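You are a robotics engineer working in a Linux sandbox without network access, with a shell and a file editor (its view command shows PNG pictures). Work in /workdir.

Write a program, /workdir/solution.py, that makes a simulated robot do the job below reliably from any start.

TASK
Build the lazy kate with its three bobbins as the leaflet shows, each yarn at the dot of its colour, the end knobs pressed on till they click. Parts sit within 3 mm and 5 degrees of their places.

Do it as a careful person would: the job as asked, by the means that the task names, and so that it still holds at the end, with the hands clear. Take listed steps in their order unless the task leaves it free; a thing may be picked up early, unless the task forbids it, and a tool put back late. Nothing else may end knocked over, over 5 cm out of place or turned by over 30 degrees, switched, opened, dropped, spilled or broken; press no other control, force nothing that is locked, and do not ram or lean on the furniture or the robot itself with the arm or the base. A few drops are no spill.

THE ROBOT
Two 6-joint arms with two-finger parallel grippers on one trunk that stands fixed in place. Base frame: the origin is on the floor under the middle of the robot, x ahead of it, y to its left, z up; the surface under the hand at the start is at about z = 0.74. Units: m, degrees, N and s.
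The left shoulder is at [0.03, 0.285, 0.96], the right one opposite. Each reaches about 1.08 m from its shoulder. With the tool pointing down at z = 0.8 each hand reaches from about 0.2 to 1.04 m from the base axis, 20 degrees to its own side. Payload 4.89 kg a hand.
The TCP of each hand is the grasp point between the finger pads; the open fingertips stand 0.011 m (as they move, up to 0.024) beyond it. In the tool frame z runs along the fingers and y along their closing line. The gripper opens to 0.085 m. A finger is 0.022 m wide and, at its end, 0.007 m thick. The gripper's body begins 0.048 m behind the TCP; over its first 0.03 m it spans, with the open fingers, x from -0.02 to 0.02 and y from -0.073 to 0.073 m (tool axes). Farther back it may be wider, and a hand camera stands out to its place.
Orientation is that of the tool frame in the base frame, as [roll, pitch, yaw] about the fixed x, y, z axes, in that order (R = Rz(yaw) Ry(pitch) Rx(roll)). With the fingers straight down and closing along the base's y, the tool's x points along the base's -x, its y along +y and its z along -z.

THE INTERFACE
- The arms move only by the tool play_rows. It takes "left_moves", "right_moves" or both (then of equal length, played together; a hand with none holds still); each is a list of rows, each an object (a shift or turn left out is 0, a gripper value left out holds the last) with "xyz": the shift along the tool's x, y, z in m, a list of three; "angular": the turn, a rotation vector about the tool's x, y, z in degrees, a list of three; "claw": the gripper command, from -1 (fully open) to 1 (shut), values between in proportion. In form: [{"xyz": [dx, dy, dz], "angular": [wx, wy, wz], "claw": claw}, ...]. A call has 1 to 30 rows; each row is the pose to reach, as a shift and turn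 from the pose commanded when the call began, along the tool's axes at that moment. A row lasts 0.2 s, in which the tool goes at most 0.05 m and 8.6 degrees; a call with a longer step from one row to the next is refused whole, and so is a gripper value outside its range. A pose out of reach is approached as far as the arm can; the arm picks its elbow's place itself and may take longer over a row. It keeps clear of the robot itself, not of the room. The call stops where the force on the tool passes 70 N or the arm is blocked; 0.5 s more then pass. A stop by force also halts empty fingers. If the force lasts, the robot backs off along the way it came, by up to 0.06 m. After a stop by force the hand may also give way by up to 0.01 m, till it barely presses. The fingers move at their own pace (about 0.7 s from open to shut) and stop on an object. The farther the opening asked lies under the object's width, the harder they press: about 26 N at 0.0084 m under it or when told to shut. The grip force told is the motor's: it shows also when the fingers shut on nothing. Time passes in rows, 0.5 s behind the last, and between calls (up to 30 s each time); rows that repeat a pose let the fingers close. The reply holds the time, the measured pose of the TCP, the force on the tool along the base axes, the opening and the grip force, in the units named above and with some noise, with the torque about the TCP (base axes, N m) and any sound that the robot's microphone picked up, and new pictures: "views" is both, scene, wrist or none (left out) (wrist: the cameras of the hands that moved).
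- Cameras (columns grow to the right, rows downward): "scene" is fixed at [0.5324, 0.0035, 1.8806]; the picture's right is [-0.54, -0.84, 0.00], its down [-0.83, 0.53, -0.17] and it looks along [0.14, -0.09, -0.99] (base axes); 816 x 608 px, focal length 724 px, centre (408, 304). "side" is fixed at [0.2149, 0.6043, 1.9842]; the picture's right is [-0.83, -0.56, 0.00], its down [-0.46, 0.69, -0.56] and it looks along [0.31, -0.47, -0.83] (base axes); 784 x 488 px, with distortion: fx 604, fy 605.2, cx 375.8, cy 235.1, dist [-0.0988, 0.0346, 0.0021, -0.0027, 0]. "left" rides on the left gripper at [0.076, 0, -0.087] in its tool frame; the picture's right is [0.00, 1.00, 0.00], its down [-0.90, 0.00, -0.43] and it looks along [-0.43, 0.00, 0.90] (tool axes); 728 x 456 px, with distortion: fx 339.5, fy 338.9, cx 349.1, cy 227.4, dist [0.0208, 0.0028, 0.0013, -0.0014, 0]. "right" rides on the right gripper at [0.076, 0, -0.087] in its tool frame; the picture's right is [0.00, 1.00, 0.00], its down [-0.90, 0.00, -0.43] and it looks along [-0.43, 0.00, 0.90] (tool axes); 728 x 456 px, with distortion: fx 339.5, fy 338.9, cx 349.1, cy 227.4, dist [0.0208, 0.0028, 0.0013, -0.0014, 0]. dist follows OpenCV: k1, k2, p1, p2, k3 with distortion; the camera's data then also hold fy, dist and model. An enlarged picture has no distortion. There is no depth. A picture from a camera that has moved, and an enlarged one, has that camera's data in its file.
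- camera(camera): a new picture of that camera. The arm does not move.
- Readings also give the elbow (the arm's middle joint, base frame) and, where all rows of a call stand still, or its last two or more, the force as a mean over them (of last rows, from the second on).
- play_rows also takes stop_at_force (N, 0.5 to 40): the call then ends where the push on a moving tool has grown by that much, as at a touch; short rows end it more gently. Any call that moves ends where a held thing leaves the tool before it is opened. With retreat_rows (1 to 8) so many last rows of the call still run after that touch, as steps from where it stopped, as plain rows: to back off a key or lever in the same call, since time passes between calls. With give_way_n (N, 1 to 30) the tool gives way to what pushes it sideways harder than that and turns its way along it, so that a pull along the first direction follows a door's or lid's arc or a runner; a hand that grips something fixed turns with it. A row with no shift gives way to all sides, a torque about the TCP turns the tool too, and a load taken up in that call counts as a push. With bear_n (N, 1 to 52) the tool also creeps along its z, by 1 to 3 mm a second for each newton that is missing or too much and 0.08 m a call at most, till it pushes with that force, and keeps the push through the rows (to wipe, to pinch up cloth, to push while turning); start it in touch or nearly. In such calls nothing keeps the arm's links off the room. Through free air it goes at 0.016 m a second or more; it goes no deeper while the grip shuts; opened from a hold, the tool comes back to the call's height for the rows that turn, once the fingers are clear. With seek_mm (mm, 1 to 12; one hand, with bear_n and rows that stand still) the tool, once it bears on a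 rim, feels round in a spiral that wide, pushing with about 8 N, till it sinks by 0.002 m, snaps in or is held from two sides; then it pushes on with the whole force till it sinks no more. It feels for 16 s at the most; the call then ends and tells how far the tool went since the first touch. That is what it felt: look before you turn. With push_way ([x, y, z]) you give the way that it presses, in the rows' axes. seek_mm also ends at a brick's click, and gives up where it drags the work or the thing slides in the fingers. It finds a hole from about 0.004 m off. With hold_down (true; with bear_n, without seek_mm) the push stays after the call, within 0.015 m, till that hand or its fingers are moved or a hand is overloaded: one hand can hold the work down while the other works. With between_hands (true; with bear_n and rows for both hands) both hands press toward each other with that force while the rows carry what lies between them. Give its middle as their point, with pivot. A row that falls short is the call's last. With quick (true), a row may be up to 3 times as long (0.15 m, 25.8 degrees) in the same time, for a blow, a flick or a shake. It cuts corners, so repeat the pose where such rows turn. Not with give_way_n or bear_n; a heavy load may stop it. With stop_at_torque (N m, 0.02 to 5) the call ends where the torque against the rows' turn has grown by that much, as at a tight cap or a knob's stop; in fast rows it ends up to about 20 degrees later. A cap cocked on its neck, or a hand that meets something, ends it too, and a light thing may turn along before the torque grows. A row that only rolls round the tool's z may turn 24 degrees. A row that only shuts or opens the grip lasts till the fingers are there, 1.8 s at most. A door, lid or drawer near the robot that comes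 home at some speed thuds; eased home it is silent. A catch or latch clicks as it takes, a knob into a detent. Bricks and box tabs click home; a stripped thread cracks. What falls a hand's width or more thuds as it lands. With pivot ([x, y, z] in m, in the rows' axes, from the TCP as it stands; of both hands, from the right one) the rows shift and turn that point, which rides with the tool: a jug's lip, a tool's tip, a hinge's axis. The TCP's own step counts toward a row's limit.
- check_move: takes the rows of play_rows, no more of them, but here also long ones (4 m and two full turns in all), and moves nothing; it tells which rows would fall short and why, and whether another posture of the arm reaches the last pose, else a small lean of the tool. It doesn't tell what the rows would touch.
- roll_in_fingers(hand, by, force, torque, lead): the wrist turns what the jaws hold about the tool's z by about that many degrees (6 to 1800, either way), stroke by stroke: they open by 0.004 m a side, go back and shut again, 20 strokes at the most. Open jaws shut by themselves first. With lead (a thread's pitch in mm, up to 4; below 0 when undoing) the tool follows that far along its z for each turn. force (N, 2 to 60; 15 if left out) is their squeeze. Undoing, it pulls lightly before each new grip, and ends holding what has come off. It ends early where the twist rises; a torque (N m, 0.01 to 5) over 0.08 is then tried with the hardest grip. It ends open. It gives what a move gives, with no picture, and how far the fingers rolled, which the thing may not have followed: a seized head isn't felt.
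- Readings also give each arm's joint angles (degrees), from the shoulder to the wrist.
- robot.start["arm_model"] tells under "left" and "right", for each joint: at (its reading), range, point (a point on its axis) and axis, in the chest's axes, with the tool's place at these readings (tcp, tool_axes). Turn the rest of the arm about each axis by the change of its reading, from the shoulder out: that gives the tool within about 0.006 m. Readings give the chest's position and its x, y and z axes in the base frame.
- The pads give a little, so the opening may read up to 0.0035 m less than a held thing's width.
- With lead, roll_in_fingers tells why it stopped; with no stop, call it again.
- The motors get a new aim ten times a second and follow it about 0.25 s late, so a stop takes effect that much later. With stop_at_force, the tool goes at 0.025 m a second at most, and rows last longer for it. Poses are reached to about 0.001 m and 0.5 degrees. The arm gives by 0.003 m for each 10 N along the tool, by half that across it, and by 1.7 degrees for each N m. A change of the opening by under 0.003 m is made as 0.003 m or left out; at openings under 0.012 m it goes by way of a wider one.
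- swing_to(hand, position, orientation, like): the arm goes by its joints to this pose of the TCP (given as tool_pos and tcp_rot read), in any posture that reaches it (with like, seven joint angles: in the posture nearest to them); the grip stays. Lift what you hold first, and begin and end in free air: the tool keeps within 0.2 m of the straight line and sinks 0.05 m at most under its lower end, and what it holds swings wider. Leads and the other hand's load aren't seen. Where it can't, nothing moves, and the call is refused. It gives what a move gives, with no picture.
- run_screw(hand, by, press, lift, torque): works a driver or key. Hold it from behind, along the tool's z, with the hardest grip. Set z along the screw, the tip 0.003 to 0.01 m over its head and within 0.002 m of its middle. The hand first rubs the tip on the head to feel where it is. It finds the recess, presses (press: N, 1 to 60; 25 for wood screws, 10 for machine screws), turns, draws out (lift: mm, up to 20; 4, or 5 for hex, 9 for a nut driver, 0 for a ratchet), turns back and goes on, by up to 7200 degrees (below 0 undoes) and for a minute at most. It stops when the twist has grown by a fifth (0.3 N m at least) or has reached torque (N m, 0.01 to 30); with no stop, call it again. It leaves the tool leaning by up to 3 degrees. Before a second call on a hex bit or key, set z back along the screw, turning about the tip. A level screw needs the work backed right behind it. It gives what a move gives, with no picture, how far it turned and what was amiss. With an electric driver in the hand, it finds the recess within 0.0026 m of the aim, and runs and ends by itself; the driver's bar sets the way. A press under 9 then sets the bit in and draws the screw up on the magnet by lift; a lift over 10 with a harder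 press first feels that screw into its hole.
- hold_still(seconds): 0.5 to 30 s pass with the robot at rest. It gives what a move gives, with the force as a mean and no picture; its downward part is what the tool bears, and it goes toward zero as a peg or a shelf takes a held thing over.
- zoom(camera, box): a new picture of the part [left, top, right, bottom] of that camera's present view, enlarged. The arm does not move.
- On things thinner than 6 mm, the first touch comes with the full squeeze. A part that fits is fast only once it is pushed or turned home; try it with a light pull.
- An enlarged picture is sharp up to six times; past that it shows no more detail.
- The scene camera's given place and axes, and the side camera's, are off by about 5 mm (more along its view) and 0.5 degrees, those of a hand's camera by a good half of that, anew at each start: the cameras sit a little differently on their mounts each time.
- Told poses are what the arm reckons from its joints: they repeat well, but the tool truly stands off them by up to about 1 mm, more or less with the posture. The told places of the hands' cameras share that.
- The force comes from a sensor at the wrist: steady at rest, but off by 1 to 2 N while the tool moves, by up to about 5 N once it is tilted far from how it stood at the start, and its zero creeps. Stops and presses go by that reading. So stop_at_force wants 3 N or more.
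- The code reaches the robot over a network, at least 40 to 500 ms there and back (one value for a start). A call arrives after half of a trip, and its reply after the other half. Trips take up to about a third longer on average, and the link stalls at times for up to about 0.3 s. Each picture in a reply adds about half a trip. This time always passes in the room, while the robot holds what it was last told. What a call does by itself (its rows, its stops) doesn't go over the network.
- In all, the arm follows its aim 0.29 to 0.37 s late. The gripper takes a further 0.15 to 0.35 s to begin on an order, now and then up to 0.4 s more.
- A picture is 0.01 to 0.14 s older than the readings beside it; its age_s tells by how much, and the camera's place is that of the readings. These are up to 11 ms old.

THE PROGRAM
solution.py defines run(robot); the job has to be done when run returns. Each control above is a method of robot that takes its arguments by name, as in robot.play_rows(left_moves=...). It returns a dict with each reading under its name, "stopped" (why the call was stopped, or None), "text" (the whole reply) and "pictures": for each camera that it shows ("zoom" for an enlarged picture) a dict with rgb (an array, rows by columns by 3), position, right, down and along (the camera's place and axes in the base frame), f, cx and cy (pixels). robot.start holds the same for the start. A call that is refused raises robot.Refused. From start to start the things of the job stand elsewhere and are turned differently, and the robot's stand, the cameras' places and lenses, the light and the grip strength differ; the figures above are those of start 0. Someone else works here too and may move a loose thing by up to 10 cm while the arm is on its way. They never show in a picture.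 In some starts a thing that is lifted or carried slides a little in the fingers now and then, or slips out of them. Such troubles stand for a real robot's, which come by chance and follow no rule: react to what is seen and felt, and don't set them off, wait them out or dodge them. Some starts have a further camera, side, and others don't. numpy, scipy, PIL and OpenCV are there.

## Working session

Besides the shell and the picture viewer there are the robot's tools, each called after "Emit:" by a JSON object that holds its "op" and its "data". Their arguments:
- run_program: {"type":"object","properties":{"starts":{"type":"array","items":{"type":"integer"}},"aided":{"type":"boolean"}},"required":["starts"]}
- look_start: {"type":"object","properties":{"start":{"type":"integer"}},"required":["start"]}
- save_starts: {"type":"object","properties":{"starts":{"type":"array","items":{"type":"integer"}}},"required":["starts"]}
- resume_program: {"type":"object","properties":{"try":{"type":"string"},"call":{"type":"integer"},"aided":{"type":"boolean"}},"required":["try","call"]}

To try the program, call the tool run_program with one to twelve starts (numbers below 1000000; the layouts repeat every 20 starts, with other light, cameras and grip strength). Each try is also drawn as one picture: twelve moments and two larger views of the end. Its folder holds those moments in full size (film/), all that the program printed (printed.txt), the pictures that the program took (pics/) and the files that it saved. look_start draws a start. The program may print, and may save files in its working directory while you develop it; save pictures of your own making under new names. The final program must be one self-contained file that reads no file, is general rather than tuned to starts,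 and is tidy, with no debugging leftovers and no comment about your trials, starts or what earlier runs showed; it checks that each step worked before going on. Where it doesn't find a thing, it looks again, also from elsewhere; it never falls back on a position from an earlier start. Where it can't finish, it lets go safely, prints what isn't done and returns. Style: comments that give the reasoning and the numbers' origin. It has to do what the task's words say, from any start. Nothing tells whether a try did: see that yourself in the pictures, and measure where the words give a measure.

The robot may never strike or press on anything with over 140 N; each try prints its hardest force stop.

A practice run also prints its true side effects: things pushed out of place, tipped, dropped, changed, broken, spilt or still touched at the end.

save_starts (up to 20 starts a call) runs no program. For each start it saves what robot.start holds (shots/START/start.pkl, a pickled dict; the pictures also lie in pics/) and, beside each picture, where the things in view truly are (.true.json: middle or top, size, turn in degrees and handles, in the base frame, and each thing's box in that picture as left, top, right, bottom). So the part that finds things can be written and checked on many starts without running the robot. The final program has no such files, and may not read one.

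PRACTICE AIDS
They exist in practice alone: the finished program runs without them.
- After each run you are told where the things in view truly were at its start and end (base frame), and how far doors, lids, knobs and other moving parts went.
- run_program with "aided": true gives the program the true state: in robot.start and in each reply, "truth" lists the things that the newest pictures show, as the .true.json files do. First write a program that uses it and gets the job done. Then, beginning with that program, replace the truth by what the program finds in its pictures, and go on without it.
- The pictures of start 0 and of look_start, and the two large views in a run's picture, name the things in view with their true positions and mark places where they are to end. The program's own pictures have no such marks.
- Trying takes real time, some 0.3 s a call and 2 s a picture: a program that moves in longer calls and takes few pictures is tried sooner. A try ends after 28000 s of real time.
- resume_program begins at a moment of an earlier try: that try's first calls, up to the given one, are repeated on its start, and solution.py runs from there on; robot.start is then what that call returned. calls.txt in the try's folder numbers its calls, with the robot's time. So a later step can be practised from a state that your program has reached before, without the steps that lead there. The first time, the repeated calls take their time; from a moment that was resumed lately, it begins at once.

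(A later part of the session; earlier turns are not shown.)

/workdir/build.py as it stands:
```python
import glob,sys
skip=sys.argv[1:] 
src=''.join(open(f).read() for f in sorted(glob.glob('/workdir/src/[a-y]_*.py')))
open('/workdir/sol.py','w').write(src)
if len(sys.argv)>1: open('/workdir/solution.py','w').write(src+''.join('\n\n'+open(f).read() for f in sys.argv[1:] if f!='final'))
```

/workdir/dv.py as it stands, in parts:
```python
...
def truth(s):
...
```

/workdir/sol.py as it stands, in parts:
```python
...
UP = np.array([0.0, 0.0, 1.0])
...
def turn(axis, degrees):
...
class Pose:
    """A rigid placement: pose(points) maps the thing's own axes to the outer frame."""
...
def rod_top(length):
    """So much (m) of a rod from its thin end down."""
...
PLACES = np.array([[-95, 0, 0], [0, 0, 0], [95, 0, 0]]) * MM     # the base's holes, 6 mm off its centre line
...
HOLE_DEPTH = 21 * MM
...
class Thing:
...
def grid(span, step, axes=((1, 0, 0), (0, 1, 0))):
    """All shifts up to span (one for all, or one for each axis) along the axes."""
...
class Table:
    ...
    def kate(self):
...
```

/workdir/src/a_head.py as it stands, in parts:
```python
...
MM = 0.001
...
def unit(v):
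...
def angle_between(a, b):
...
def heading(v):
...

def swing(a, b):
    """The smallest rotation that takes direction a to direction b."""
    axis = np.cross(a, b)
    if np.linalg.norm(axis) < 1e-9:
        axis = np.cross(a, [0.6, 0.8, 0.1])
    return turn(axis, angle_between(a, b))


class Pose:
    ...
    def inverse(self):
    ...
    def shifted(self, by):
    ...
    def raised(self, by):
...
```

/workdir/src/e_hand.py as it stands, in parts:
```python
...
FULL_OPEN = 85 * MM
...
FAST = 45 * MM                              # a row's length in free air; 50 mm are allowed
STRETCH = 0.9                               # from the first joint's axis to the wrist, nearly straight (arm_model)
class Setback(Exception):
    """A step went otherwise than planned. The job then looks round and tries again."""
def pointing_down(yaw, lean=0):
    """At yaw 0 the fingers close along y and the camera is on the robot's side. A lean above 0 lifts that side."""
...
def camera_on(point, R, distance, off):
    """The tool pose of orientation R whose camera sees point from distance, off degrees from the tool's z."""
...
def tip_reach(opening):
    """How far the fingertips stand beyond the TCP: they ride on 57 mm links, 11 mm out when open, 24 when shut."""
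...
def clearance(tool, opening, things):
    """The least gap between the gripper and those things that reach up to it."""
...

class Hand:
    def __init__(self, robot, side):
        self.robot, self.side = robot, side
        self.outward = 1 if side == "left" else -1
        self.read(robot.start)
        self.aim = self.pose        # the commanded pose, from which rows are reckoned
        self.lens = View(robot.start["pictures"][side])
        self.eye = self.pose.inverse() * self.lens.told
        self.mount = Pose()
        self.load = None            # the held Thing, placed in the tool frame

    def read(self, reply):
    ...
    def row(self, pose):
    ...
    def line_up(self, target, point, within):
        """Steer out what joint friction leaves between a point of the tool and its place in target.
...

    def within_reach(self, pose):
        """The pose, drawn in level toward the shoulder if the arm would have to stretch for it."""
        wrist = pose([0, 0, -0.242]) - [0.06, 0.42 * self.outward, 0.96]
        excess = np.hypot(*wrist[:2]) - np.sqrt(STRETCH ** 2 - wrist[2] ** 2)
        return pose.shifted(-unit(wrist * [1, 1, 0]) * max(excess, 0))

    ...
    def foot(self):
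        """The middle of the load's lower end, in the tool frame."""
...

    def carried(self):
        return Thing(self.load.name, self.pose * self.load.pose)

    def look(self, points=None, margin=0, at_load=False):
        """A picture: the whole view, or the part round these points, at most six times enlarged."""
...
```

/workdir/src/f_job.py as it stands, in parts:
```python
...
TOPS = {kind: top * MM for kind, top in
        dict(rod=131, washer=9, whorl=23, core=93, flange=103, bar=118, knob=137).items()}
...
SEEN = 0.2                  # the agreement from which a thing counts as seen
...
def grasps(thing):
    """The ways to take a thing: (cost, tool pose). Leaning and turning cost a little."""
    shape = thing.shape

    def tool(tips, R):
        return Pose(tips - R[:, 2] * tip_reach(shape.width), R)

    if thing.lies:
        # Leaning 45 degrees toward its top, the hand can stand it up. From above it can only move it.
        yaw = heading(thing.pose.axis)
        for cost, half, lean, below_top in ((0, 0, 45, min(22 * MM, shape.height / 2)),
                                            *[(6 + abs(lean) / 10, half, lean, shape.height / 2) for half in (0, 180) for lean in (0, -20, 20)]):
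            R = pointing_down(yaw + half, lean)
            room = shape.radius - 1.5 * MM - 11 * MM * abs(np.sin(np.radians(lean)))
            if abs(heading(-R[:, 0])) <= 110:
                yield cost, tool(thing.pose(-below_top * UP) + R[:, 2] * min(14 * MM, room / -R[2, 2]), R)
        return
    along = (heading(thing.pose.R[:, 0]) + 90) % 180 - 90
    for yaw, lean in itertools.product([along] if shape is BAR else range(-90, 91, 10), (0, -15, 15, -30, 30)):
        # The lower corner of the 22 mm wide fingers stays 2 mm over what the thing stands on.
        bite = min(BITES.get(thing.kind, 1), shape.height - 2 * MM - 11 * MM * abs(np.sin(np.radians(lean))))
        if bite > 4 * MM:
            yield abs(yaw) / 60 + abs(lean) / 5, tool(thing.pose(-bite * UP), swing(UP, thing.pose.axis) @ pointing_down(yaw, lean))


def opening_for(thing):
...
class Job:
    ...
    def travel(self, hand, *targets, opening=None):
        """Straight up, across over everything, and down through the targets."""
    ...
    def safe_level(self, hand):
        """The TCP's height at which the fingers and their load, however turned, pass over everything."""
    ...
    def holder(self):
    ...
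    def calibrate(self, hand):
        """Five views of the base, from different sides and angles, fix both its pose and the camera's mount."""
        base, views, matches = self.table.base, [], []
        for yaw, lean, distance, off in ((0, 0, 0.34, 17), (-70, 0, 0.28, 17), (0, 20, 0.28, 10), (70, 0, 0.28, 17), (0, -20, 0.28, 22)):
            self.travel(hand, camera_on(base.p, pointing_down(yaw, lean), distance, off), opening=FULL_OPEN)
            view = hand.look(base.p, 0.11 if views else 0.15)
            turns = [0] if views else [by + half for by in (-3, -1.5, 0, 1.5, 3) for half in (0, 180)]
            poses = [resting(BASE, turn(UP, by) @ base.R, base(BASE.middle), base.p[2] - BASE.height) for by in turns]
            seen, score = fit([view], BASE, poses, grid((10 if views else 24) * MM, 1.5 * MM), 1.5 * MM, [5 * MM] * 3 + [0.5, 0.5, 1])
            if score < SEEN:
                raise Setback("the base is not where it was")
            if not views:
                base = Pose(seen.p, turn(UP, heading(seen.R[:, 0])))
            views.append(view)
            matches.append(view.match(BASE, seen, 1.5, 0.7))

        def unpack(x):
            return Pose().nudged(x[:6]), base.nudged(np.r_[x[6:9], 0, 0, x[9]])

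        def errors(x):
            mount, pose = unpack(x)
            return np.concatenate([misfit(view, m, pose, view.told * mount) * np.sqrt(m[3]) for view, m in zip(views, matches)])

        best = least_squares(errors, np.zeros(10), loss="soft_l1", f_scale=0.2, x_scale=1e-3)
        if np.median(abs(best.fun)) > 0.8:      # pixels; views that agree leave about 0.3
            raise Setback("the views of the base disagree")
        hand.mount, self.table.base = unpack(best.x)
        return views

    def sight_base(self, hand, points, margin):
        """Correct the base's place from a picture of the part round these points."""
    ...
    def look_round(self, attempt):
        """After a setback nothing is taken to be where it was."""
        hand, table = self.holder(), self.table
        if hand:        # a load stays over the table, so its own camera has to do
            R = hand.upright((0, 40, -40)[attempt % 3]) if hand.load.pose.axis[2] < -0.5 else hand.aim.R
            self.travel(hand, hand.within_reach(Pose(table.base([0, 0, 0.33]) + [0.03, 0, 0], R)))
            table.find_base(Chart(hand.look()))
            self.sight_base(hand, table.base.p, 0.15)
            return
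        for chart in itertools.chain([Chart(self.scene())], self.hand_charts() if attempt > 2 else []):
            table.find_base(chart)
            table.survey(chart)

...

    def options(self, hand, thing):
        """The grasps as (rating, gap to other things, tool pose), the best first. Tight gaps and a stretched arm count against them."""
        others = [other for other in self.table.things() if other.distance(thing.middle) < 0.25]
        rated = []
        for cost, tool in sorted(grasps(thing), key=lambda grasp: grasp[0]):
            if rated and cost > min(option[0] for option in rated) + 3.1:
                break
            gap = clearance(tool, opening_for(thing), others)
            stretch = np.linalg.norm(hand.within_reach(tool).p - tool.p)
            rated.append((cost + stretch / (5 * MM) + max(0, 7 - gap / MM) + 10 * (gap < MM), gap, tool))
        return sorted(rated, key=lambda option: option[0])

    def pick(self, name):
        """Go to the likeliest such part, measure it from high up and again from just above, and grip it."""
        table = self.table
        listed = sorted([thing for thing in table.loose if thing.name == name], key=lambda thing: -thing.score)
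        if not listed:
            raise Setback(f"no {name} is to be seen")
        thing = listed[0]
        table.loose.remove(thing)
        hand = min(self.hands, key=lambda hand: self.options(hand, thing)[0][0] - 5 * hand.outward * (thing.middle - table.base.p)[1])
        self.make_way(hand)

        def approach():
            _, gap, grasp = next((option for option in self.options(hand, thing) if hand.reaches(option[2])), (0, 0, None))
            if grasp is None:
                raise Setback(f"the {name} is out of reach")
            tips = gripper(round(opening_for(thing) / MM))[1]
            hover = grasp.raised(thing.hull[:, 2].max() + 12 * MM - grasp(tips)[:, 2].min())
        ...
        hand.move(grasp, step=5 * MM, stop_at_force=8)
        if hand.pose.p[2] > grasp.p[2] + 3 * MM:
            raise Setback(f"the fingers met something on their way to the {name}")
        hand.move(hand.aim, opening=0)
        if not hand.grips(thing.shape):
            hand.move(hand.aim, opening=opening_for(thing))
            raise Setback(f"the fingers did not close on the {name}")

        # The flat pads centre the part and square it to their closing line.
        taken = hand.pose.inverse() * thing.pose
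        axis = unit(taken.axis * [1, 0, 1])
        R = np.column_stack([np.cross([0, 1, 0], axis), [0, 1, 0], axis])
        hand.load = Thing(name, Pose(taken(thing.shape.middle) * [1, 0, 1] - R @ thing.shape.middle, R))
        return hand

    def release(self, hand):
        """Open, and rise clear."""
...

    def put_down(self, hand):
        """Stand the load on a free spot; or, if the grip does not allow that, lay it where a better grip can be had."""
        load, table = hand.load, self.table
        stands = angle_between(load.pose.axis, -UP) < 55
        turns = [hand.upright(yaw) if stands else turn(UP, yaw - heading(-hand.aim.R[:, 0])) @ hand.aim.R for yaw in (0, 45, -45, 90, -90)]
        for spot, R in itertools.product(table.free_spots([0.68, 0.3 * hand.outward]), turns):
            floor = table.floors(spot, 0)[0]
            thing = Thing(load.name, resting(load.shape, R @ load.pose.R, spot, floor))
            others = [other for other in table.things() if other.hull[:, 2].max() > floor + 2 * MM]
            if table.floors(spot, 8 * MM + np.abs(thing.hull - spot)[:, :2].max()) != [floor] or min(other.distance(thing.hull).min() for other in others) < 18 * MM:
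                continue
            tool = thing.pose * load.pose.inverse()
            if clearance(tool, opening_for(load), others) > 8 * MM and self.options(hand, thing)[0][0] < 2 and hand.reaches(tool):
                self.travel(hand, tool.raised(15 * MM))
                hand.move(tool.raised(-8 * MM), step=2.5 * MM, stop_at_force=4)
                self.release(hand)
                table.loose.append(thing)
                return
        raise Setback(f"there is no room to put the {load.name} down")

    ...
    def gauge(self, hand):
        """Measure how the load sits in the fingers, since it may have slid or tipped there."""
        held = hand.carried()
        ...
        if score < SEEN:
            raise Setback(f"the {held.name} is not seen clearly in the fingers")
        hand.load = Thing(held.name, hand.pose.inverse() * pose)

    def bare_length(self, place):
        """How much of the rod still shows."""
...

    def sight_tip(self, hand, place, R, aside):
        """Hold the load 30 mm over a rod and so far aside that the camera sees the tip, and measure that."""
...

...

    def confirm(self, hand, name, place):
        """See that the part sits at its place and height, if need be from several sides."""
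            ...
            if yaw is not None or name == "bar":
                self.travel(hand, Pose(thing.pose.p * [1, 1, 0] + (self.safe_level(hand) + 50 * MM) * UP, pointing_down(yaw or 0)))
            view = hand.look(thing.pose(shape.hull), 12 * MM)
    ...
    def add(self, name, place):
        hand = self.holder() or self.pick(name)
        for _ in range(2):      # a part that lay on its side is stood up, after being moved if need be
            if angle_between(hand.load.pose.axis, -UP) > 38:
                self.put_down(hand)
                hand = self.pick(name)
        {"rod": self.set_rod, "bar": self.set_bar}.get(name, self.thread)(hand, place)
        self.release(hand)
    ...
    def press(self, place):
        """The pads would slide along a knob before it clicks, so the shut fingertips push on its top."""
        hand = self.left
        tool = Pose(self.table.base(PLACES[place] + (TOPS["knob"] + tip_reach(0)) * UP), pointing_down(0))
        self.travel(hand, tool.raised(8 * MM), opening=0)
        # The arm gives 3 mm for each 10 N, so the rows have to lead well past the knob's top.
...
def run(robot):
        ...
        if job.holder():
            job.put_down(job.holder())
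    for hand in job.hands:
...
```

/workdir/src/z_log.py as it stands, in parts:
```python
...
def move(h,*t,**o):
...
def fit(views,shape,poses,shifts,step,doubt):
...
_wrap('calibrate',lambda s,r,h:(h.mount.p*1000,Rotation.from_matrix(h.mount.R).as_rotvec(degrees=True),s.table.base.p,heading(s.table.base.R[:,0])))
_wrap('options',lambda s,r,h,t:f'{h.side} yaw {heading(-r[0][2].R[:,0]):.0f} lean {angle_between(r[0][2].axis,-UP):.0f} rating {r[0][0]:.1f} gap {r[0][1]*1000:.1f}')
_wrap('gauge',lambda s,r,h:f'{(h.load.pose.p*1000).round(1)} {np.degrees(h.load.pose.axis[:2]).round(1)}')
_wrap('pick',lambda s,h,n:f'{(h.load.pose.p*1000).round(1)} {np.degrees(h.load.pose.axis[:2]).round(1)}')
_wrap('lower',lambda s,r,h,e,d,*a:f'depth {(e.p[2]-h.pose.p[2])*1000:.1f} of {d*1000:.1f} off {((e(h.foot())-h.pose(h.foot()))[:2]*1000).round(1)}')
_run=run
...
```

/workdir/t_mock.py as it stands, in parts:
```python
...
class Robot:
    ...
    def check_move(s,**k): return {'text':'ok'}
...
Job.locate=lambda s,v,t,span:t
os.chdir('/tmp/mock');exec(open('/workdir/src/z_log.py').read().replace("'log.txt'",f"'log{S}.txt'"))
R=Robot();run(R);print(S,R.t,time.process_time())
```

Emit:
{"op": "run_program", "data": {"starts": [21,39,22,29]}}

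```text
start 21: the program ran to its end; ended at 63 s after 23 calls; force stops 0; side effects: none; picture: runs/008_start21/film.png
truly, at the start (base frame, m): lazy kate base middle [0.636, 0.096, 0.756], turned -157.0 degrees; steel rod middle [0.588, 0.288, 0.822], turned -74.0 degrees; brake washer middle [0.589, 0.341, 0.772], turned -74.0 degrees; grooved whorl middle [0.573, -0.178, 0.759], turned -90.0 degrees; wound core middle [0.742, -0.245, 0.787], turned 14.0 degrees; bobbin flange middle [0.656, -0.148, 0.757], turned -81.0 degrees; steel rod middle [0.641, 0.302, 0.822], turned -74.0 degrees; brake washer middle [0.656, 0.36, 0.772], turned -74.0 degrees; grooved whorl middle [0.573, -0.265, 0.759], turned -90.0 degrees; wound core middle [0.847, -0.326, 0.761], turned 94.0 degrees; bobbin flange middle [0.66, -0.265, 0.757], turned -90.0 degrees; steel rod middle [0.694, 0.317, 0.822], turned -74.0 degrees; brake washer middle [0.724, 0.378, 0.772], turned -74.0 degrees; grooved whorl middle [0.551, -0.341, 0.759], turned -19.0 degrees; wound core middle [0.747, -0.178, 0.787], turned -90.0 degrees; bobbin flange middle [0.66, -0.352, 0.757], turned -90.0 degrees
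truly, at the end (base frame, m): lazy kate base middle [0.636, 0.096, 0.756], turned -157.0 degrees; steel rod middle [0.588, 0.288, 0.822], turned -74.0 degrees; brake washer middle [0.589, 0.341, 0.772], turned -74.0 degrees; grooved whorl middle [0.573, -0.178, 0.759], turned -90.0 degrees; wound core middle [0.742, -0.245, 0.787], turned 14.0 degrees; bobbin flange middle [0.656, -0.148, 0.757], turned -81.0 degrees; steel rod middle [0.641, 0.302, 0.822], turned -74.0 degrees; brake washer middle [0.656, 0.36, 0.772], turned -74.0 degrees; grooved whorl middle [0.573, -0.265, 0.759], turned -90.0 degrees; wound core middle [0.847, -0.326, 0.761], turned 94.0 degrees; bobbin flange middle [0.66, -0.265, 0.757], turned -90.0 degrees; steel rod middle [0.694, 0.317, 0.822], turned -74.0 degrees; brake washer middle [0.724, 0.378, 0.772], turned -74.0 degrees; grooved whorl middle [0.551, -0.341, 0.759], turned -19.0 degrees; wound core middle [0.747, -0.178, 0.787], turned -90.0 degrees; bobbin flange middle [0.66, -0.352, 0.757], turned -90.0 degrees
Setback: the right arm did not arrive: None
Setback: the right arm did not arrive: None
Setback: the right arm did not arrive: None
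Not done: 3 attempts failed []

start 39: the program ran to its end; ended at 118 s after 56 calls; force stops 0; side effects: none; picture: runs/008_start39/film.png
truly, at the start (base frame, m): lazy kate base middle [0.657, -0.083, 0.756], turned -39.0 degrees; steel rod middle [0.601, 0.147, 0.822], turned -88.0 degrees; brake washer middle [0.614, 0.199, 0.772], turned -88.0 degrees; grooved whorl middle [0.573, -0.278, 0.759], turned -90.0 degrees; wound core middle [0.747, -0.365, 0.787], turned -90.0 degrees; bobbin flange middle [0.676, -0.285, 0.757], turned -163.0 degrees; steel rod middle [0.656, 0.149, 0.822], turned -88.0 degrees; brake washer middle [0.684, 0.202, 0.772], turned -88.0 degrees; grooved whorl middle [0.573, -0.365, 0.759], turned -90.0 degrees; wound core middle [0.781, -0.484, 0.787], turned 138.0 degrees; bobbin flange middle [0.66, -0.365, 0.757], turned -90.0 degrees; steel rod middle [0.711, 0.152, 0.822], turned -88.0 degrees; brake washer middle [0.754, 0.204, 0.772], turned -88.0 degrees; grooved whorl middle [0.523, -0.466, 0.757], turned 144.0 degrees; wound core middle [0.747, -0.278, 0.787], turned -90.0 degrees; bobbin flange middle [0.66, -0.452, 0.757], turned -90.0 degrees
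truly, at the end (base frame, m): lazy kate base middle [0.657, -0.083, 0.756], turned -39.0 degrees; steel rod middle [0.601, 0.147, 0.822], turned -88.0 degrees; brake washer middle [0.614, 0.199, 0.772], turned -88.0 degrees; grooved whorl middle [0.573, -0.278, 0.759], turned -90.0 degrees; wound core middle [0.747, -0.365, 0.787], turned -90.0 degrees; bobbin flange middle [0.676, -0.285, 0.757], turned -163.0 degrees; steel rod middle [0.656, 0.149, 0.822], turned -88.0 degrees; brake washer middle [0.684, 0.202, 0.772], turned -88.0 degrees; grooved whorl middle [0.573, -0.365, 0.759], turned -90.0 degrees; wound core middle [0.781, -0.484, 0.787], turned 138.0 degrees; bobbin flange middle [0.66, -0.365, 0.757], turned -90.0 degrees; steel rod middle [0.711, 0.152, 0.822], turned -88.0 degrees; brake washer middle [0.754, 0.204, 0.772], turned -88.0 degrees; grooved whorl middle [0.523, -0.466, 0.757], turned 144.0 degrees; wound core middle [0.747, -0.278, 0.787], turned -90.0 degrees; bobbin flange middle [0.66, -0.452, 0.757], turned -90.0 degrees
Setback: the left arm did not arrive: None
Setback: the left arm did not arrive: None
Setback: the left arm did not arrive: None
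Not done: 3 attempts failed []

start 22: the program ran to its end; ended at 126 s after 56 calls; force stops 0; side effects: none; picture: runs/008_start22/film.png
truly, at the start (base frame, m): lazy kate base middle [0.662, -0.046, 0.756], turned 170.0 degrees; steel rod middle [0.62, 0.207, 0.822], turned -92.0 degrees; brake washer middle [0.636, 0.258, 0.772], turned -92.0 degrees; grooved whorl middle [0.619, -0.282, 0.759], turned -87.0 degrees; wound core middle [0.791, -0.336, 0.787], turned 74.0 degrees; bobbin flange middle [0.723, -0.248, 0.757], turned -75.0 degrees; steel rod middle [0.675, 0.206, 0.822], turned -92.0 degrees; brake washer middle [0.706, 0.256, 0.772], turned -92.0 degrees; grooved whorl middle [0.623, -0.369, 0.759], turned -87.0 degrees; wound core middle [0.827, -0.473, 0.787], turned -133.0 degrees; bobbin flange middle [0.71, -0.365, 0.757], turned -87.0 degrees; steel rod middle [0.729, 0.204, 0.822], turned -92.0 degrees; brake washer middle [0.776, 0.254, 0.772], turned -92.0 degrees; grooved whorl middle [0.594, -0.461, 0.759], turned 125.0 degrees; wound core middle [0.792, -0.274, 0.787], turned -87.0 degrees; bobbin flange middle [0.719, -0.475, 0.757], turned 153.0 degrees
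truly, at the end (base frame, m): lazy kate base middle [0.662, -0.046, 0.756], turned 170.0 degrees; steel rod middle [0.62, 0.207, 0.822], turned -92.0 degrees; brake washer middle [0.636, 0.258, 0.772], turned -92.0 degrees; grooved whorl middle [0.619, -0.282, 0.759], turned -87.0 degrees; wound core middle [0.791, -0.336, 0.787], turned 74.0 degrees; bobbin flange middle [0.723, -0.248, 0.757], turned -75.0 degrees; steel rod middle [0.675, 0.206, 0.822], turned -92.0 degrees; brake washer middle [0.706, 0.256, 0.772], turned -92.0 degrees; grooved whorl middle [0.623, -0.369, 0.759], turned -87.0 degrees; wound core middle [0.827, -0.473, 0.787], turned -133.0 degrees; bobbin flange middle [0.71, -0.365, 0.757], turned -87.0 degrees; steel rod middle [0.729, 0.204, 0.822], turned -92.0 degrees; brake washer middle [0.776, 0.254, 0.772], turned -92.0 degrees; grooved whorl middle [0.594, -0.461, 0.759], turned 125.0 degrees; wound core middle [0.792, -0.274, 0.787], turned -87.0 degrees; bobbin flange middle [0.719, -0.475, 0.757], turned 153.0 degrees
Setback: the left arm did not arrive: None
Setback: the left arm did not arrive: None
Setback: the left arm did not arrive: None
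Not done: 3 attempts failed []

start 29: the program ran to its end; ended at 118 s after 56 calls; force stops 0; side effects: none; picture: runs/008_start29/film.png
truly, at the start (base frame, m): lazy kate base middle [0.674, -0.031, 0.756], turned 156.0 degrees; steel rod middle [0.651, 0.197, 0.822], turned -81.0 degrees; brake washer middle [0.658, 0.249, 0.772], turned -81.0 degrees; grooved whorl middle [0.628, -0.277, 0.759], turned -91.0 degrees; wound core middle [0.785, -0.351, 0.787], turned 115.0 degrees; bobbin flange middle [0.715, -0.278, 0.757], turned -91.0 degrees; steel rod middle [0.705, 0.205, 0.822], turned -81.0 degrees; brake washer middle [0.727, 0.26, 0.772], turned -81.0 degrees; grooved whorl middle [0.627, -0.364, 0.759], turned -91.0 degrees; wound core middle [0.831, -0.48, 0.787], turned -35.0 degrees; bobbin flange middle [0.714, -0.365, 0.757], turned -91.0 degrees; steel rod middle [0.76, 0.214, 0.822], turned -81.0 degrees; brake washer middle [0.796, 0.271, 0.772], turned -81.0 degrees; grooved whorl middle [0.585, -0.474, 0.759], turned -178.0 degrees; wound core middle [0.765, -0.178, 0.761], turned 3.0 degrees; bobbin flange middle [0.713, -0.452, 0.757], turned -91.0 degrees
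truly, at the end (base frame, m): lazy kate base middle [0.674, -0.031, 0.756], turned 156.0 degrees; steel rod middle [0.651, 0.197, 0.822], turned -81.0 degrees; brake washer middle [0.658, 0.249, 0.772], turned -81.0 degrees; grooved whorl middle [0.628, -0.277, 0.759], turned -91.0 degrees; wound core middle [0.785, -0.351, 0.787], turned 115.0 degrees; bobbin flange middle [0.715, -0.278, 0.757], turned -91.0 degrees; steel rod middle [0.705, 0.205, 0.822], turned -81.0 degrees; brake washer middle [0.727, 0.26, 0.772], turned -81.0 degrees; grooved whorl middle [0.627, -0.364, 0.759], turned -91.0 degrees; wound core middle [0.831, -0.48, 0.787], turned -35.0 degrees; bobbin flange middle [0.714, -0.365, 0.757], turned -91.0 degrees; steel rod middle [0.76, 0.214, 0.822], turned -81.0 degrees; brake washer middle [0.796, 0.271, 0.772], turned -81.0 degrees; grooved whorl middle [0.585, -0.474, 0.759], turned -178.0 degrees; wound core middle [0.765, -0.178, 0.761], turned 3.0 degrees; bobbin flange middle [0.713, -0.452, 0.757], turned -91.0 degrees
Setback: the left arm did not arrive: None
Setback: the left arm did not arrive: None
Setback: the left arm did not arrive: None
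Not done: 3 attempts failed []
```

```bash
ls /workdir/runs
```

```text
002_start0
003_start0
004_start1
004_start11
004_start13
004_start17
004_start19
004_start2
004_start3
004_start4
004_start6
004_start7
004_start8
004_start9
005_start0
006_start0
007_start8
008_start21
008_start22
008_start29
008_start39
```

```bash
cd /workdir && ls runs/008_start21; for s in 21 39; do head -32 runs/008_start$s/log.txt | cut -c1-210; done
```

```text
calls.txt
film
film.png
log.txt
pics
printed.txt
solution.py
   l 3.0 fly [0.33 0.55 1.12] e [-0.2 -0.4 -0.9] [-0.1 -0.   0.1] F [-0.2, -0.2, 0.0] w 0.0851 {'opening': None} 
   r 6.5 fly [ 0.33 -0.55  1.12] e [-0.6  0.3  0.1] [ 0.1 -0.1  0. ] F [0.6, 0.3, -0.3] w 0.0851 {'opening': None} 
   r 12.2 fly [0.6125 0.0917 1.0101] e [-0.2 -0.1 -0.6] [-0.1  0.  -0. ] F [0.3, -0.5, 0.2] w 0.0851 {'opening': 0.085} 
    fit calibrate 0.69 [0.6345 0.09   0.7752] d [  3.3 -12.7   3.2] lean [ 0.  -0.1] n10 0.2s
   r 16.1 fly [0.6325 0.0955 0.956 ] e [ 0.3 -0.5 -0.3] [-0.1  0.3 -0. ] F [0.6, 0.0, 0.7] w 0.0851 {'opening': 0.085} 
    fit calibrate 0.67 [0.6355 0.0932 0.7754] d [1.  3.2 0.2] lean [-0.2 -0.4] n1 0.1s
   r 20.1 fly [0.7248 0.09   0.9432] e [-16.5 -11.5   5. ] [ 0.1 -0.2  0.1] F [0.2, -0.8, 0.0] w 0.0851 {'opening': 0.085} 
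!! calibrate the right arm did not arrive: None
!! prepare the right arm did not arrive: None
   r 25.0 fly [ 0.33 -0.55  1.12] e [-1.6  1.2 -0.3] [-0.1  0.  -0.1] F [0.3, 0.3, 0.1] w 0.0851 {'opening': None} 
   r 30.9 fly [0.6125 0.0917 1.0101] e [-0.3  0.6  1.1] [-0.1  0.  -0.1] F [0.1, -0.5, 0.2] w 0.0851 {'opening': 0.085} 
    fit calibrate 0.70 [0.6347 0.0899 0.7752] d [  3.5 -12.8   3.2] lean [ 0.  -0.1] n10 0.3s
   r 34.9 fly [0.6327 0.0954 0.956 ] e [ 0.6 -0.1  0.5] [0.1 0.  0.1] F [0.2, -0.5, 0.6] w 0.0851 {'opening': 0.085} 
    fit calibrate 0.68 [0.6358 0.0932 0.7754] d [1.1 3.3 0.2] lean [-0.2 -0.4] n1 0.1s
   r 39.0 fly [0.725  0.0899 0.9432] e [-16.7 -11.    5.6] [ 0.1 -0.2 -0.1] F [-0.6, -0.2, -0.1] w 0.0851 {'opening': 0.085} 
!! calibrate the right arm did not arrive: None
!! prepare the right arm did not arrive: None
   r 43.9 fly [ 0.33 -0.55  1.12] e [ 0.  -0.5 -0.4] [0.1 0.  0.1] F [0.4, -0.4, 0.4] w 0.0851 {'opening': None} 
   r 49.5 fly [0.6126 0.0917 1.0101] e [-0.4 -0.2  0.1] [-0.   0.1  0.1] F [0.3, -0.7, 0.1] w 0.0851 {'opening': 0.085} 
    fit calibrate 0.70 [0.6348 0.0897 0.7752] d [  3.5 -13.1   3.2] lean [ 0.  -0.1] n10 0.2s
   r 53.5 fly [0.6328 0.0952 0.956 ] e [ 0.3 -0.8  0.5] [0.  0.2 0. ] F [0.0, -0.8, 0.3] w 0.0851 {'opening': 0.085} 
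    fit calibrate 0.66 [0.6356 0.0934 0.7753] d [0.8 3.8 0. ] lean [-0.2 -0.4] n1 0.0s
   r 57.6 fly [0.725  0.0897 0.9432] e [-15.7 -11.6   6.1] [ 0.2 -0.3 -0.1] F [0.2, 0.0, -0.3] w 0.0851 {'opening': 0.085} 
!! calibrate the right arm did not arrive: None
!! prepare the right arm did not arrive: None
   r 62.5 fly [ 0.33 -0.55  1.12] e [-0.9  0.6  0.4] [ 0.   0.1 -0.1] F [0.4, -0.4, -0.2] w 0.0851 {'opening': None} 
   l 3.1 fly [0.33 0.55 1.12] e [-0.4 -0.4 -0.8] [-0.1 -0.1 -0. ] F [0.6, -0.6, 0.3] w 0.0853 {'opening': None} 
   r 5.8 fly [ 0.33 -0.55  1.12] e [-0.2  0.4  0. ] [ 0.  -0.1 -0. ] F [-0.1, -0.1, -0.1] w 0.0853 {'opening': None} 
   r 10.3 fly [ 0.6336 -0.0686  1.0101] e [-0.5  0.4  0.3] [ 0. -0. -0.] F [-1.3, 0.6, 0.2] w 0.0853 {'opening': 0.085} 
    fit calibrate 0.67 [ 0.6593 -0.0777  0.7679] d [ 9.8  0.3 -4.1] lean [-0. -0.] n10 0.3s
   r 13.7 fly [ 0.6573 -0.0722  0.9486] e [ 0.  -0.7  0.1] [-0.2  0.   0.2] F [-0.4, -0.3, 0.6] w 0.0853 {'opening': 0.085} 
    fit calibrate 0.66 [ 0.6598 -0.0781  0.7676] d [ 0.5 -0.4 -0.2] lean [-0.   0.1] n1 0.0s
   r 17.2 fly [ 0.7496 -0.0777  0.9359] e [ 0.6 -0.3 -0.1] [ 0.3 -0.1 -0. ] F [-0.2, 0.5, -1.5] w 0.0853 {'opening': 0.085} 
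    fit calibrate 0.69 [ 0.6579 -0.0782  0.7674] d [-1.4 -0.5 -0.4] lean [ 0.2 -0. ] n1 0.1s
   r 20.7 fly [ 0.6573 -0.0832  0.9486] e [ 0.   0.1 -0.3] [0.  0.1 0. ] F [-1.1, -0.5, 0.4] w 0.0853 {'opening': 0.085} 
    fit calibrate 0.66 [ 0.6594 -0.0778  0.7679] d [ 0.1 -0.1  0.1] lean [0.1 0.3] n1 0.0s
   r 24.2 fly [ 0.5731 -0.0777  0.9202] e [-0.9 -0.2  0.6] [ 0.1 -0.1 -0.1] F [-1.3, 0.2, 3.3] w 0.0853 {'opening': 0.085} 
    fit calibrate 0.66 [ 0.6613 -0.0772  0.7685] d [2.1 0.5 0.7] lean [ 0.2 -0.1] n1 0.0s
    calibrate (array([ 0.278 ,  0.4618, -4.9197]), array([-0.321 , -0.2186,  0.6787]), array([ 0.6595, -0.078 ,  0.773 ]), -39.839755607173515)
   r 28.2 fly [ 0.33 -0.55  1.12] e [0.  0.7 0.7] [ 0. -0. -0.] F [-0.7, -0.4, -0.4] w 0.0853 {'opening': None} 
   l 32.3 fly [ 0.6361 -0.078   1.0111] e [-0.9 -0.6 -0.6] [-0.  0. -0.] F [0.5, 0.1, 0.8] w 0.0853 {'opening': 0.085} 
    fit calibrate 0.63 [ 0.6612 -0.0782  0.7693] d [ 9.3  9.  -3.7] lean [ 0.  -0.1] n10 0.3s
   l 35.7 fly [ 0.6592 -0.0727  0.95  ] e [0.3 0.1 0.1] [-0.  0. -0.] F [0.7, -0.3, 0.0] w 0.0853 {'opening': 0.085} 
    fit calibrate 0.64 [ 0.6598 -0.0797  0.7689] d [-1.4 -1.4 -0.4] lean [0. 0.] n1 0.0s
   l 39.0 fly [ 0.7514 -0.0782  0.9373] e [-30.4  19.7  11. ] [-0.1 -0.1  0. ] F [1.0, -0.2, 0.4] w 0.0853 {'opening': 0.085} 
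!! calibrate the left arm did not arrive: None
!! prepare the left arm did not arrive: None
   l 43.6 fly [0.33 0.55 1.12] e [-0.1  0.  -0.2] [-0.2 -0.   0.1] F [0.2, -1.0, 1.2] w 0.0853 {'opening': None} 
   r 47.9 fly [ 0.6336 -0.0687  1.0101] e [ 0.1  0.1 -0.5] [ 0. -0. -0.] F [-0.1, 0.6, 0.7] w 0.0853 {'opening': 0.085} 
    fit calibrate 0.66 [ 0.6594 -0.0782  0.7733] d [10.  -0.2  1.3] lean [-0.2  0. ] n10 0.3s
   r 51.1 fly [ 0.6574 -0.0726  0.954 ] e [0.7 0.3 0.4] [-0.1  0.1 -0.1] F [-0.6, 0.3, 0.4] w 0.0853 {'opening': 0.085} 
    fit calibrate 0.68 [ 0.6595 -0.078   0.7727] d [ 0.   0.2 -0.6] lean [-0.2  0.2] n1 0.0s
   r 54.4 fly [ 0.7497 -0.0782  0.9413] e [-0.4 -0.1 -0.2] [-0.1 -0.   0.1] F [1.0, 0.9, -1.9] w 0.0853 {'opening': 0.085} 
    fit calibrate 0.70 [ 0.6594 -0.0779  0.772 ] d [-0.   0.2 -1.3] lean [0.  0.1] n1 0.0s
   r 57.8 fly [ 0.6574 -0.0837  0.954 ] e [-0.1 -0.1 -0.3] [ 0.2 -0.1 -0.1] F [-0.6, 0.1, 0.2] w 0.0853 {'opening': 0.085} 
    fit calibrate 0.67 [ 0.6596 -0.0779  0.7726] d [ 0.2  0.2 -0.7] lean [0.1 0.1] n1 0.0s
   r 61.1 fly [ 0.5733 -0.0782  0.9256] e [-0.1  0.1 -0. ] [ 0.1  0.2 -0.1] F [-0.3, 0.8, 2.7] w 0.0853 {'opening': 0.085} 
    fit calibrate 0.67 [ 0.6594 -0.0777  0.7736] d [-0.1  0.5  0.3] lean [-0.  -0.3] n1 0.0s
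```

```bash
cd /workdir && python - <<'E'
from dv import *
from sol import *
for s in range(20):
    t=[t for t in truth(s) if 'base' in t['name']][0];Q=turn(UP,t['yaw']);B=Pose(np.r_[t['centre'][:2],0.772]+Q@[0,0.006,0],Q)
    o=[]
    for sy,z in((-1,0.903+0.067+0.022),(1,0.903+0.03+0.022)):
        m=[]
        for p in B(PLACES):
            rho=np.hypot(p[0]-.06,p[1]-.42*sy);m.append(np.hypot(np.sqrt(rho**2-.133**2)-.1,z+.242-.96))
        o.append(round((0.817-max(m))*1000))
    print(s,B.p.round(3),round(t['yaw']),'margin R,L',o)
E
```

```text
0 [ 0.653 -0.037  0.772] -127 margin R,L [80, 131]
1 [0.638 0.09  0.772] -157 margin R,L [17, 158]
2 [ 0.661 -0.052  0.772] 170 margin R,L [96, 41]
3 [0.649 0.001 0.772] -143 margin R,L [58, 130]
4 [0.642 0.04  0.772] 25 margin R,L [42, 137]
5 [0.664 0.035 0.772] -39 margin R,L [90, 78]
6 [ 0.743 -0.     0.772] -10 margin R,L [4, 1]
7 [ 0.627 -0.013  0.772] 5 margin R,L [93, 101]
8 [ 0.734 -0.063  0.772] 106 margin R,L [87, -13]
9 [ 0.672 -0.036  0.772] 156 margin R,L [96, 35]
10 [0.68  0.103 0.772] 155 margin R,L [23, 96]
11 [ 0.712 -0.094  0.772] -85 margin R,L [105, -6]
12 [ 0.611 -0.044  0.772] -24 margin R,L [148, 77]
13 [ 0.626 -0.094  0.772] -175 margin R,L [132, 58]
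14 [0.713 0.115 0.772] 169 margin R,L [-27, 76]
15 [ 0.717 -0.06   0.772] -39 margin R,L [85, -16]
16 [ 0.724 -0.011  0.772] -55 margin R,L [84, 11]
17 [0.754 0.013 0.772] 162 margin R,L [-2, -6]
18 [ 0.655 -0.074  0.772] -174 margin R,L [99, 48]
19 [ 0.661 -0.078  0.772] -39 margin R,L [140, 16]
```

```bash
cd /workdir && python - <<'E'
s=open('src/e_hand.py').read()
a=s.index("    def within_reach(self, pose):");b=s.index("    def carried(self):")
s=s[:a]+'''    def overreach(self, pose):
        """By how much the arm would be stretched too far."""
        wrist = pose([0, 0, -0.242]) - self.shoulder
        return max(0, np.hypot(*wrist[:2]) - np.sqrt(STRETCH ** 2 - wrist[2] ** 2))

    def within_reach(self, pose):
        """The pose, drawn in level toward the shoulder as far as need be."""
        return pose.shifted(unit((self.shoulder - pose([0, 0, -0.242])) * [1, 1, 0]) * self.overreach(pose))

    def reaches(self, pose):
        return self.overreach(pose) < 30 * MM and "fall short" not in self.robot.check_move(**{self.side + "_moves": [self.row(pose)]})["text"]

'''+s[b:]
s=s.replace('''class Hand:
''','''class Load(Thing):
    """A thing in the fingers, placed in the tool frame."""

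    def __init__(self, name, pose):
        super().__init__(name, pose)
        self.foot = pose(-self.shape.height * UP)
        self.tilt = angle_between(pose.axis, -UP)

    @classmethod
    def taken(cls, thing, tool):
        """The flat pads centre the thing, and square it to their closing line."""
        pose = tool.inverse() * thing.pose
        axis = unit(pose.axis * [1, 0, 1])
        R = np.column_stack([np.cross([0, 1, 0], axis), [0, 1, 0], axis])
        return cls(thing.name, Pose(pose(thing.shape.middle) * [1, 0, 1] - R @ thing.shape.middle, R))

    def upright(self, yaw):
        """The tool's orientation, about yaw, in which the load stands upright."""
        R = pointing_down(yaw)
        return swing(R @ self.pose.axis, UP) @ R

    def over(self, point, yaw):
        """The tool's pose in which the load stands upright with its lower end at point."""
        R = self.upright(yaw)
        return Pose(point - R @ self.foot, R)


class Hand:
''')
s=s.replace('''        self.read(robot.start)
''','''        self.shoulder = np.array([0.06, 0.42 * self.outward, 0.96])     # where the first two joints' axes cross
        self.read(robot.start)
''')
s=s.replace("        self.load = None            # the held Thing, placed in the tool frame","        self.load = None")
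open('src/e_hand.py','w').write(s)

s=open('src/f_job.py').read()
def rep(a,b,n=1):
    global s
    assert s.count(a)>=1,a
    s=s.replace(a,b)
rep("self.travel(hand, camera_on(base.p, pointing_down(yaw, lean), distance, off), opening=FULL_OPEN)","self.travel(hand, hand.within_reach(camera_on(base.p, pointing_down(yaw, lean), distance, off)), opening=FULL_OPEN)")
rep("R = hand.upright((0, 40, -40)[attempt % 3]) if hand.load.pose.axis[2] < -0.5 else hand.aim.R","R = pointing_down((0, 40, -40)[attempt % 3])")
rep('''    def options(self, hand, thing):
        """The grasps as (rating, gap to other things, tool pose), the best first. Tight gaps and a stretched arm count against them."""''',
'''    def options(self, hand, thing, place):
        """The grasps as (rating, gap to other things, tool pose), the best first.

        A tight gap counts against a grasp, and so does an arm that is stretched, here or at the thing's place."""''')
rep('''            stretch = np.linalg.norm(hand.within_reach(tool).p - tool.p)
            rated.append((cost + stretch / (5 * MM)''','''            stretch = hand.overreach(tool) + (0 if thing.lies else self.stance(hand, Load.taken(thing, tool), place)[0])
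            rated.append((cost + stretch / (2 * MM)''')
rep("def pick(self, name):","def pick(self, name, place):")
rep("self.options(hand, thing)","self.options(hand, thing, place)")
a=s.index("\n        # The flat pads centre");b=s.index("        return hand\n\n    def release")
s=s[:a]+"        hand.load = Load.taken(thing, hand.pose)\n"+s[b:]
rep("def put_down(self, hand):","def put_down(self, hand, place):")
rep('''        stands = angle_between(load.pose.axis, -UP) < 55
        turns = [hand.upright(yaw) if stands else''','''        turns = [load.upright(yaw) if load.tilt < 55 else''')
rep("self.options(hand, thing, place)[0][0] < 2","self.options(hand, thing, place)[0][0] < (8 if load.tilt < 55 else 2)")
rep("hand.load = Thing(held.name, hand.pose.inverse() * pose)","hand.load = Load(held.name, hand.pose.inverse() * pose)")
a=s.index("    def sight_tip(");b=s.index("    def confirm(")
s=s[:a]+'''    def stance(self, hand, load, place):
        """Where to hold a load so that the camera sees both it and its place: (overreach, yaw, tool pose).

        A rod waits 55 mm over its hole; the rest 30 mm over the rod's tip and 35 mm aside."""
        def waiting(yaw):
            if load.kind == "rod":
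                return load.over(self.table.base(PLACES[place] + 55 * MM * UP), yaw)
            aside = [15, -35 * np.sign(yaw * hand.outward), 30] if load.kind == "bar" else [35, 0, 30]
            return load.over(self.tip(place).p + turn(UP, yaw) @ aside * MM, yaw)

        yaws = [half_turn(heading(self.table.base.R[:, 0]))] if load.kind == "bar" else (0, 30, -30, 60, -60, 90, -90)
        return min(((hand.overreach(waiting(yaw)), yaw, waiting(yaw)) for yaw in yaws), key=lambda stance: stance[0])

    def tip(self, place):
        return self.table.base * Pose(PLACES[place] + TOPS["rod"] * UP)

    def sight_tip(self, hand, place):
        tip, length = self.tip(place), min(self.bare_length(place), 45 * MM)
        view = hand.look([tip.p, tip(-length * UP)], 14 * MM)
        tip, score = fit([view], rod_top(length), [tip], grid(5 * MM, 0.4 * MM), 0.4 * MM, [2 * MM, 2 * MM, 0.3 * MM, 0.5, 0.5, 0])
        if score < SEEN:
            raise Setback("a rod's tip is not where it should be")
        return tip.p

    def lower(self, hand, entry, depth, needed, within):
        """Feel the load down from the pose where it enters, by depth at the most. Fails short of needed."""
        hand.move(entry.raised(22 * MM), entry.raised(12 * MM), step=[FAST, 10 * MM])
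        hand.line_up(entry, hand.load.foot, within)
        start = hand.aim.raised(entry.p[2] - hand.pose.p[2])
        hand.move(start.raised(2 * MM), start.raised(-min(6 * MM, depth)), start.raised(-depth),
                  step=[4 * MM, 1.6 * MM, 5 * MM if depth > 30 * MM else 2.5 * MM], stop_at_force=7)
        if entry.p[2] - hand.pose.p[2] < needed:
            raise Setback(f"the {hand.load.name} did not go in")

    def insert(self, hand, place):
        """Stand a rod in its hole, or lead another part down its rod as far as the hand has room."""
        _, yaw, waiting = self.stance(hand, hand.load, place)
        self.travel(hand, hand.within_reach(waiting))
        self.gauge(hand)
        load = hand.load
        if load.kind == "rod":
            self.sight_base(hand, self.table.base(PLACES[place]), 75 * MM)
            return self.lower(hand, load.over(self.table.base(PLACES[place]), yaw), HOLE_DEPTH + 3 * MM, HOLE_DEPTH - 4 * MM, 0.5 * MM)
        if load.kind == "bar":
            yaw += half_turn(yaw - heading(load.upright(yaw) @ load.pose.R[:, 0]))
        entry, depth = load.over(self.sight_tip(hand, place), yaw), self.bare_length(place) + MM
        while depth > 10 * MM and clearance(entry.raised(-depth), opening_for(load), self.table.kate()) < 2.5 * MM:
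            depth -= 2 * MM
        if load.kind == "knob":        # it meets its catch 11 mm down
            self.lower(hand, entry, depth, 8 * MM, 0.35 * MM)
        else:
            self.lower(hand, entry, depth, min(depth - 3 * MM, 20 * MM), 0.4 * MM if load.kind == "bar" else MM)

'''+s[b:]
rep("self.travel(hand, Pose(thing.pose.p * [1, 1, 0] + (self.safe_level(hand) + 50 * MM) * UP, pointing_down(yaw or 0)))",
    "above = thing.pose.p * [1, 1, 0] + (self.safe_level(hand) + 50 * MM) * UP\n                self.travel(hand, hand.within_reach(Pose(above, pointing_down(yaw or 0))))")
rep("self.pick(name)","self.pick(name, place)")
rep("angle_between(hand.load.pose.axis, -UP) > 38","hand.load.tilt > 38")
rep("self.put_down(hand)","self.put_down(hand, place)")
rep("job.put_down(job.holder())","job.put_down(job.holder(), 1)")
rep('''{"rod": self.set_rod, "bar": self.set_bar}.get(name, self.thread)(hand, place)''',"self.insert(hand, place)")
rep('''        hand = self.left
        tool = Pose(self.table.base(PLACES[place] + (TOPS["knob"] + tip_reach(0)) * UP), pointing_down(0))
''','''        top = self.table.base(PLACES[place] + TOPS["knob"] * UP)
        hand = min(self.hands, key=lambda hand: np.linalg.norm(hand.pose.p - top))
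        for lean in (0, -15, -30):      # leaning back, the arm reaches farther, and pushes with the fingertips' edge
            R = pointing_down(heading(top - hand.shoulder), lean)
            tool = Pose(top - R @ [11 * MM if lean else 0, 0, tip_reach(0)], R)
            if not hand.overreach(tool.raised(25 * MM)):
                break
''')
rep('''    along = (heading(thing.pose.R[:, 0]) + 90) % 180 - 90
''','''    along = half_turn(heading(thing.pose.R[:, 0]))
''')
open('src/f_job.py','w').write(s)
s=open('src/a_head.py').read()
s=s.replace('''def swing(a, b):''','''def half_turn(degrees):
    """The same line's heading between -90 and 90."""
    return (degrees + 90) % 180 - 90


def swing(a, b):''')
open('src/a_head.py','w').write(s)
s=open('src/z_log.py').read()
s=s.replace("lambda s,r,h,t:f'{h.side}","lambda s,r,h,t,p:f'{h.side}").replace("lambda s,h,n:","lambda s,h,n,p:").replace("h.foot()","h.load.foot")
open('src/z_log.py','w').write(s)
s=open('t_mock.py').read()
s=s.replace("last=Q\n","last=Q\n            w_=Q([0,0,-.242])-[.06,.42*(1 if side=='left' else -1),.96];s.far=max(getattr(s,'far',0),np.linalg.norm(w_))\n").replace("print(S,R.t,","print(S,R.t,R.far,")
open('t_mock.py','w').write(s)
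E
python build.py src/z_log.py
for s in 1 6 8 11 17 19; do timeout 300 python t_mock.py $s 2>&1 | tail -2;  awk '/^== add/{printf "\n%s", substr($3,3,2)} /^== put_down/{printf " PUT"} /^    options/{p=substr($2,1,1) $4 "/" $6 "/" $10} /^    pick/{printf " %s", p} /^    lower/{printf " d%s",$3}' /tmp/mock/log$s.txt | tr '\n' ' ' | cut -c1-900; echo; done
```

```text
The lazy kate is built.
1 501.40000000000003 0.9014300616524524 12.234838078
 ro l-0/0/31.0 d24.0 ro l-0/0/31.0 d24.0 ro l-0/0/72.7 d24.0 wa l-0/0/23.0 d70.0 wa l-0/0/27.2 d70.0 wa l-0/0/22.9 d70.0 wh r20/0/10.9 d67.0 wh r-0/0/70.7 d67.0 wh r-0/0/43.9 d67.0 re r30/0/10.0 d109.0 bl r-0/0/164.8 d109.0 ye r1/0/46.2 PUT r-0/45/50.4 PUT r-0/0/219.9 d109.0 fl r-0/0/10.0 d39.0 fl r-0/0/109.9 d39.0 fl r-0/0/118.0 d39.0 ba l15/0/11.8 d29.0 kn l-0/0/45.4 d14.0 kn l-0/0/44.6 d14.0 kn l-0/0/192.5 d14.0

The lazy kate is built.
6 509.4 0.9108759888027864 12.59371636
 ro l-0/0/31.2 d24.0 ro l-0/0/31.2 d24.0 ro l-0/15/65.9 d24.0 wa l-0/0/23.1 d70.0 wa l-0/0/25.6 d70.0 wa l-0/15/21.3 d74.0 wh r-0/0/10.0 d67.0 wh r-0/0/49.2 d67.0 wh r-0/0/86.2 d67.0 re r-0/0/57.6 d109.0 bl r-0/0/108.7 d109.0 ye r1/0/47.6 PUT r45/45/6.7 PUT r-0/0/1000.0 d109.0 fl r40/0/12.3 d39.0 fl r-0/0/103.0 d39.0 fl r-0/0/82.6 d39.0 ba l15/0/11.7 d29.0 kn l-0/0/45.2 d14.0 kn l-0/0/109.3 d14.0 kn l-0/15/1000.0 d14.0

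The lazy kate is built.
8 502.4 0.9000000000000001 13.578782302
 ro l-0/15/15.3 d24.0 ro l-0/0/33.8 d24.0 ro l-0/0/76.5 d24.0 wa l-0/15/17.2 d74.0 wa l-0/0/19.9 d70.0 wa l-0/0/20.3 d70.0 wh r-0/0/9.7 d67.0 wh r-0/0/9.7 d67.0 wh r-0/0/55.4 d67.0 re r-0/0/20.1 d109.0 bl r-0/0/50.5 d109.0 ye r-2/0/47.9 PUT r0/45/19.8 PUT r-0/0/65.9 d109.0 fl r-0/0/9.8 d39.0 fl r-0/0/37.8 d39.0 fl r-0/0/193.0 d39.0 ba l2/0/12.7 d29.0 kn l-0/15/39.7 d14.0 kn l-0/0/114.9 d14.0 kn l-0/0/158.3 d14.0

The lazy kate is built.
11 482.40000000000003 0.9216614178450363 11.734805325
 ro l-0/0/33.4 d24.0 ro l-0/0/33.4 d24.0 ro r-0/0/76.6 d24.0 wa l-0/0/18.6 d70.0 wa l-0/0/18.4 d70.0 wa l-0/0/18.7 d70.0 wh r-0/0/10.3 d67.0 wh r-0/0/34.3 d67.0 wh r-0/0/55.2 d67.0 re r-30/0/11.0 d109.0 ye r-0/0/73.3 d109.0 bl r-0/0/90.7 d109.0 fl r-0/0/10.5 d39.0 fl r-0/0/10.4 d39.0 fl r-0/0/187.1 d39.0 ba l-4/0/11.3 d29.0 kn l-0/0/48.5 d14.0 kn l-0/0/113.8 d14.0 kn l-0/0/158.1 d14.0

The lazy kate is built.
17 469.2 0.9168687727120147 12.261810063
 ro l-0/15/12.3 d24.0 ro l-0/0/30.3 d24.0 ro l-0/0/83.0 d24.0 wa l-0/15/17.6 d74.0 wa l-0/0/17.5 d70.0 wa l-0/0/17.2 d70.0 wh r20/0/8.4 d67.0 wh r-0/0/52.1 d67.0 wh r-0/0/63.7 d67.0 re r-0/0/30.6 d109.0 ye r-0/0/93.0 d109.0 bl r-0/0/56.1 d109.0 fl r-0/0/9.4 d39.0 fl r-0/0/9.5 d39.0 fl r-0/0/1000.0 d39.0 ba l-18/0/12.4 d29.0 kn l-0/15/44.3 d14.0 kn l-0/0/44.1 d14.0 kn l-0/0/1000.0 d14.0

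The lazy kate is built.
19 465.99999999999994 0.906125166439974 11.28303104
 ro l-0/0/33.7 d24.0 ro l-0/0/33.7 d24.0 ro l-0/0/73.0 d24.0 wa l-0/0/20.4 d70.0 wa l-0/0/20.4 d70.0 wa l-0/0/20.2 d70.0 wh r-0/0/10.3 d67.0 wh r-0/0/55.5 d67.0 wh r20/0/2.0 d67.0 re r-0/0/18.0 d109.0 ye r-0/0/120.9 d109.0 bl r-0/0/55.2 d109.0 fl r20/0/11.2 d39.0 fl r-0/0/10.2 d39.0 fl r-0/0/167.9 d39.0 ba l2/0/11.0 d29.0 kn l-0/0/48.9 d14.0 kn l-0/0/93.0 d14.0 kn l-0/0/172.1 d14.0
```

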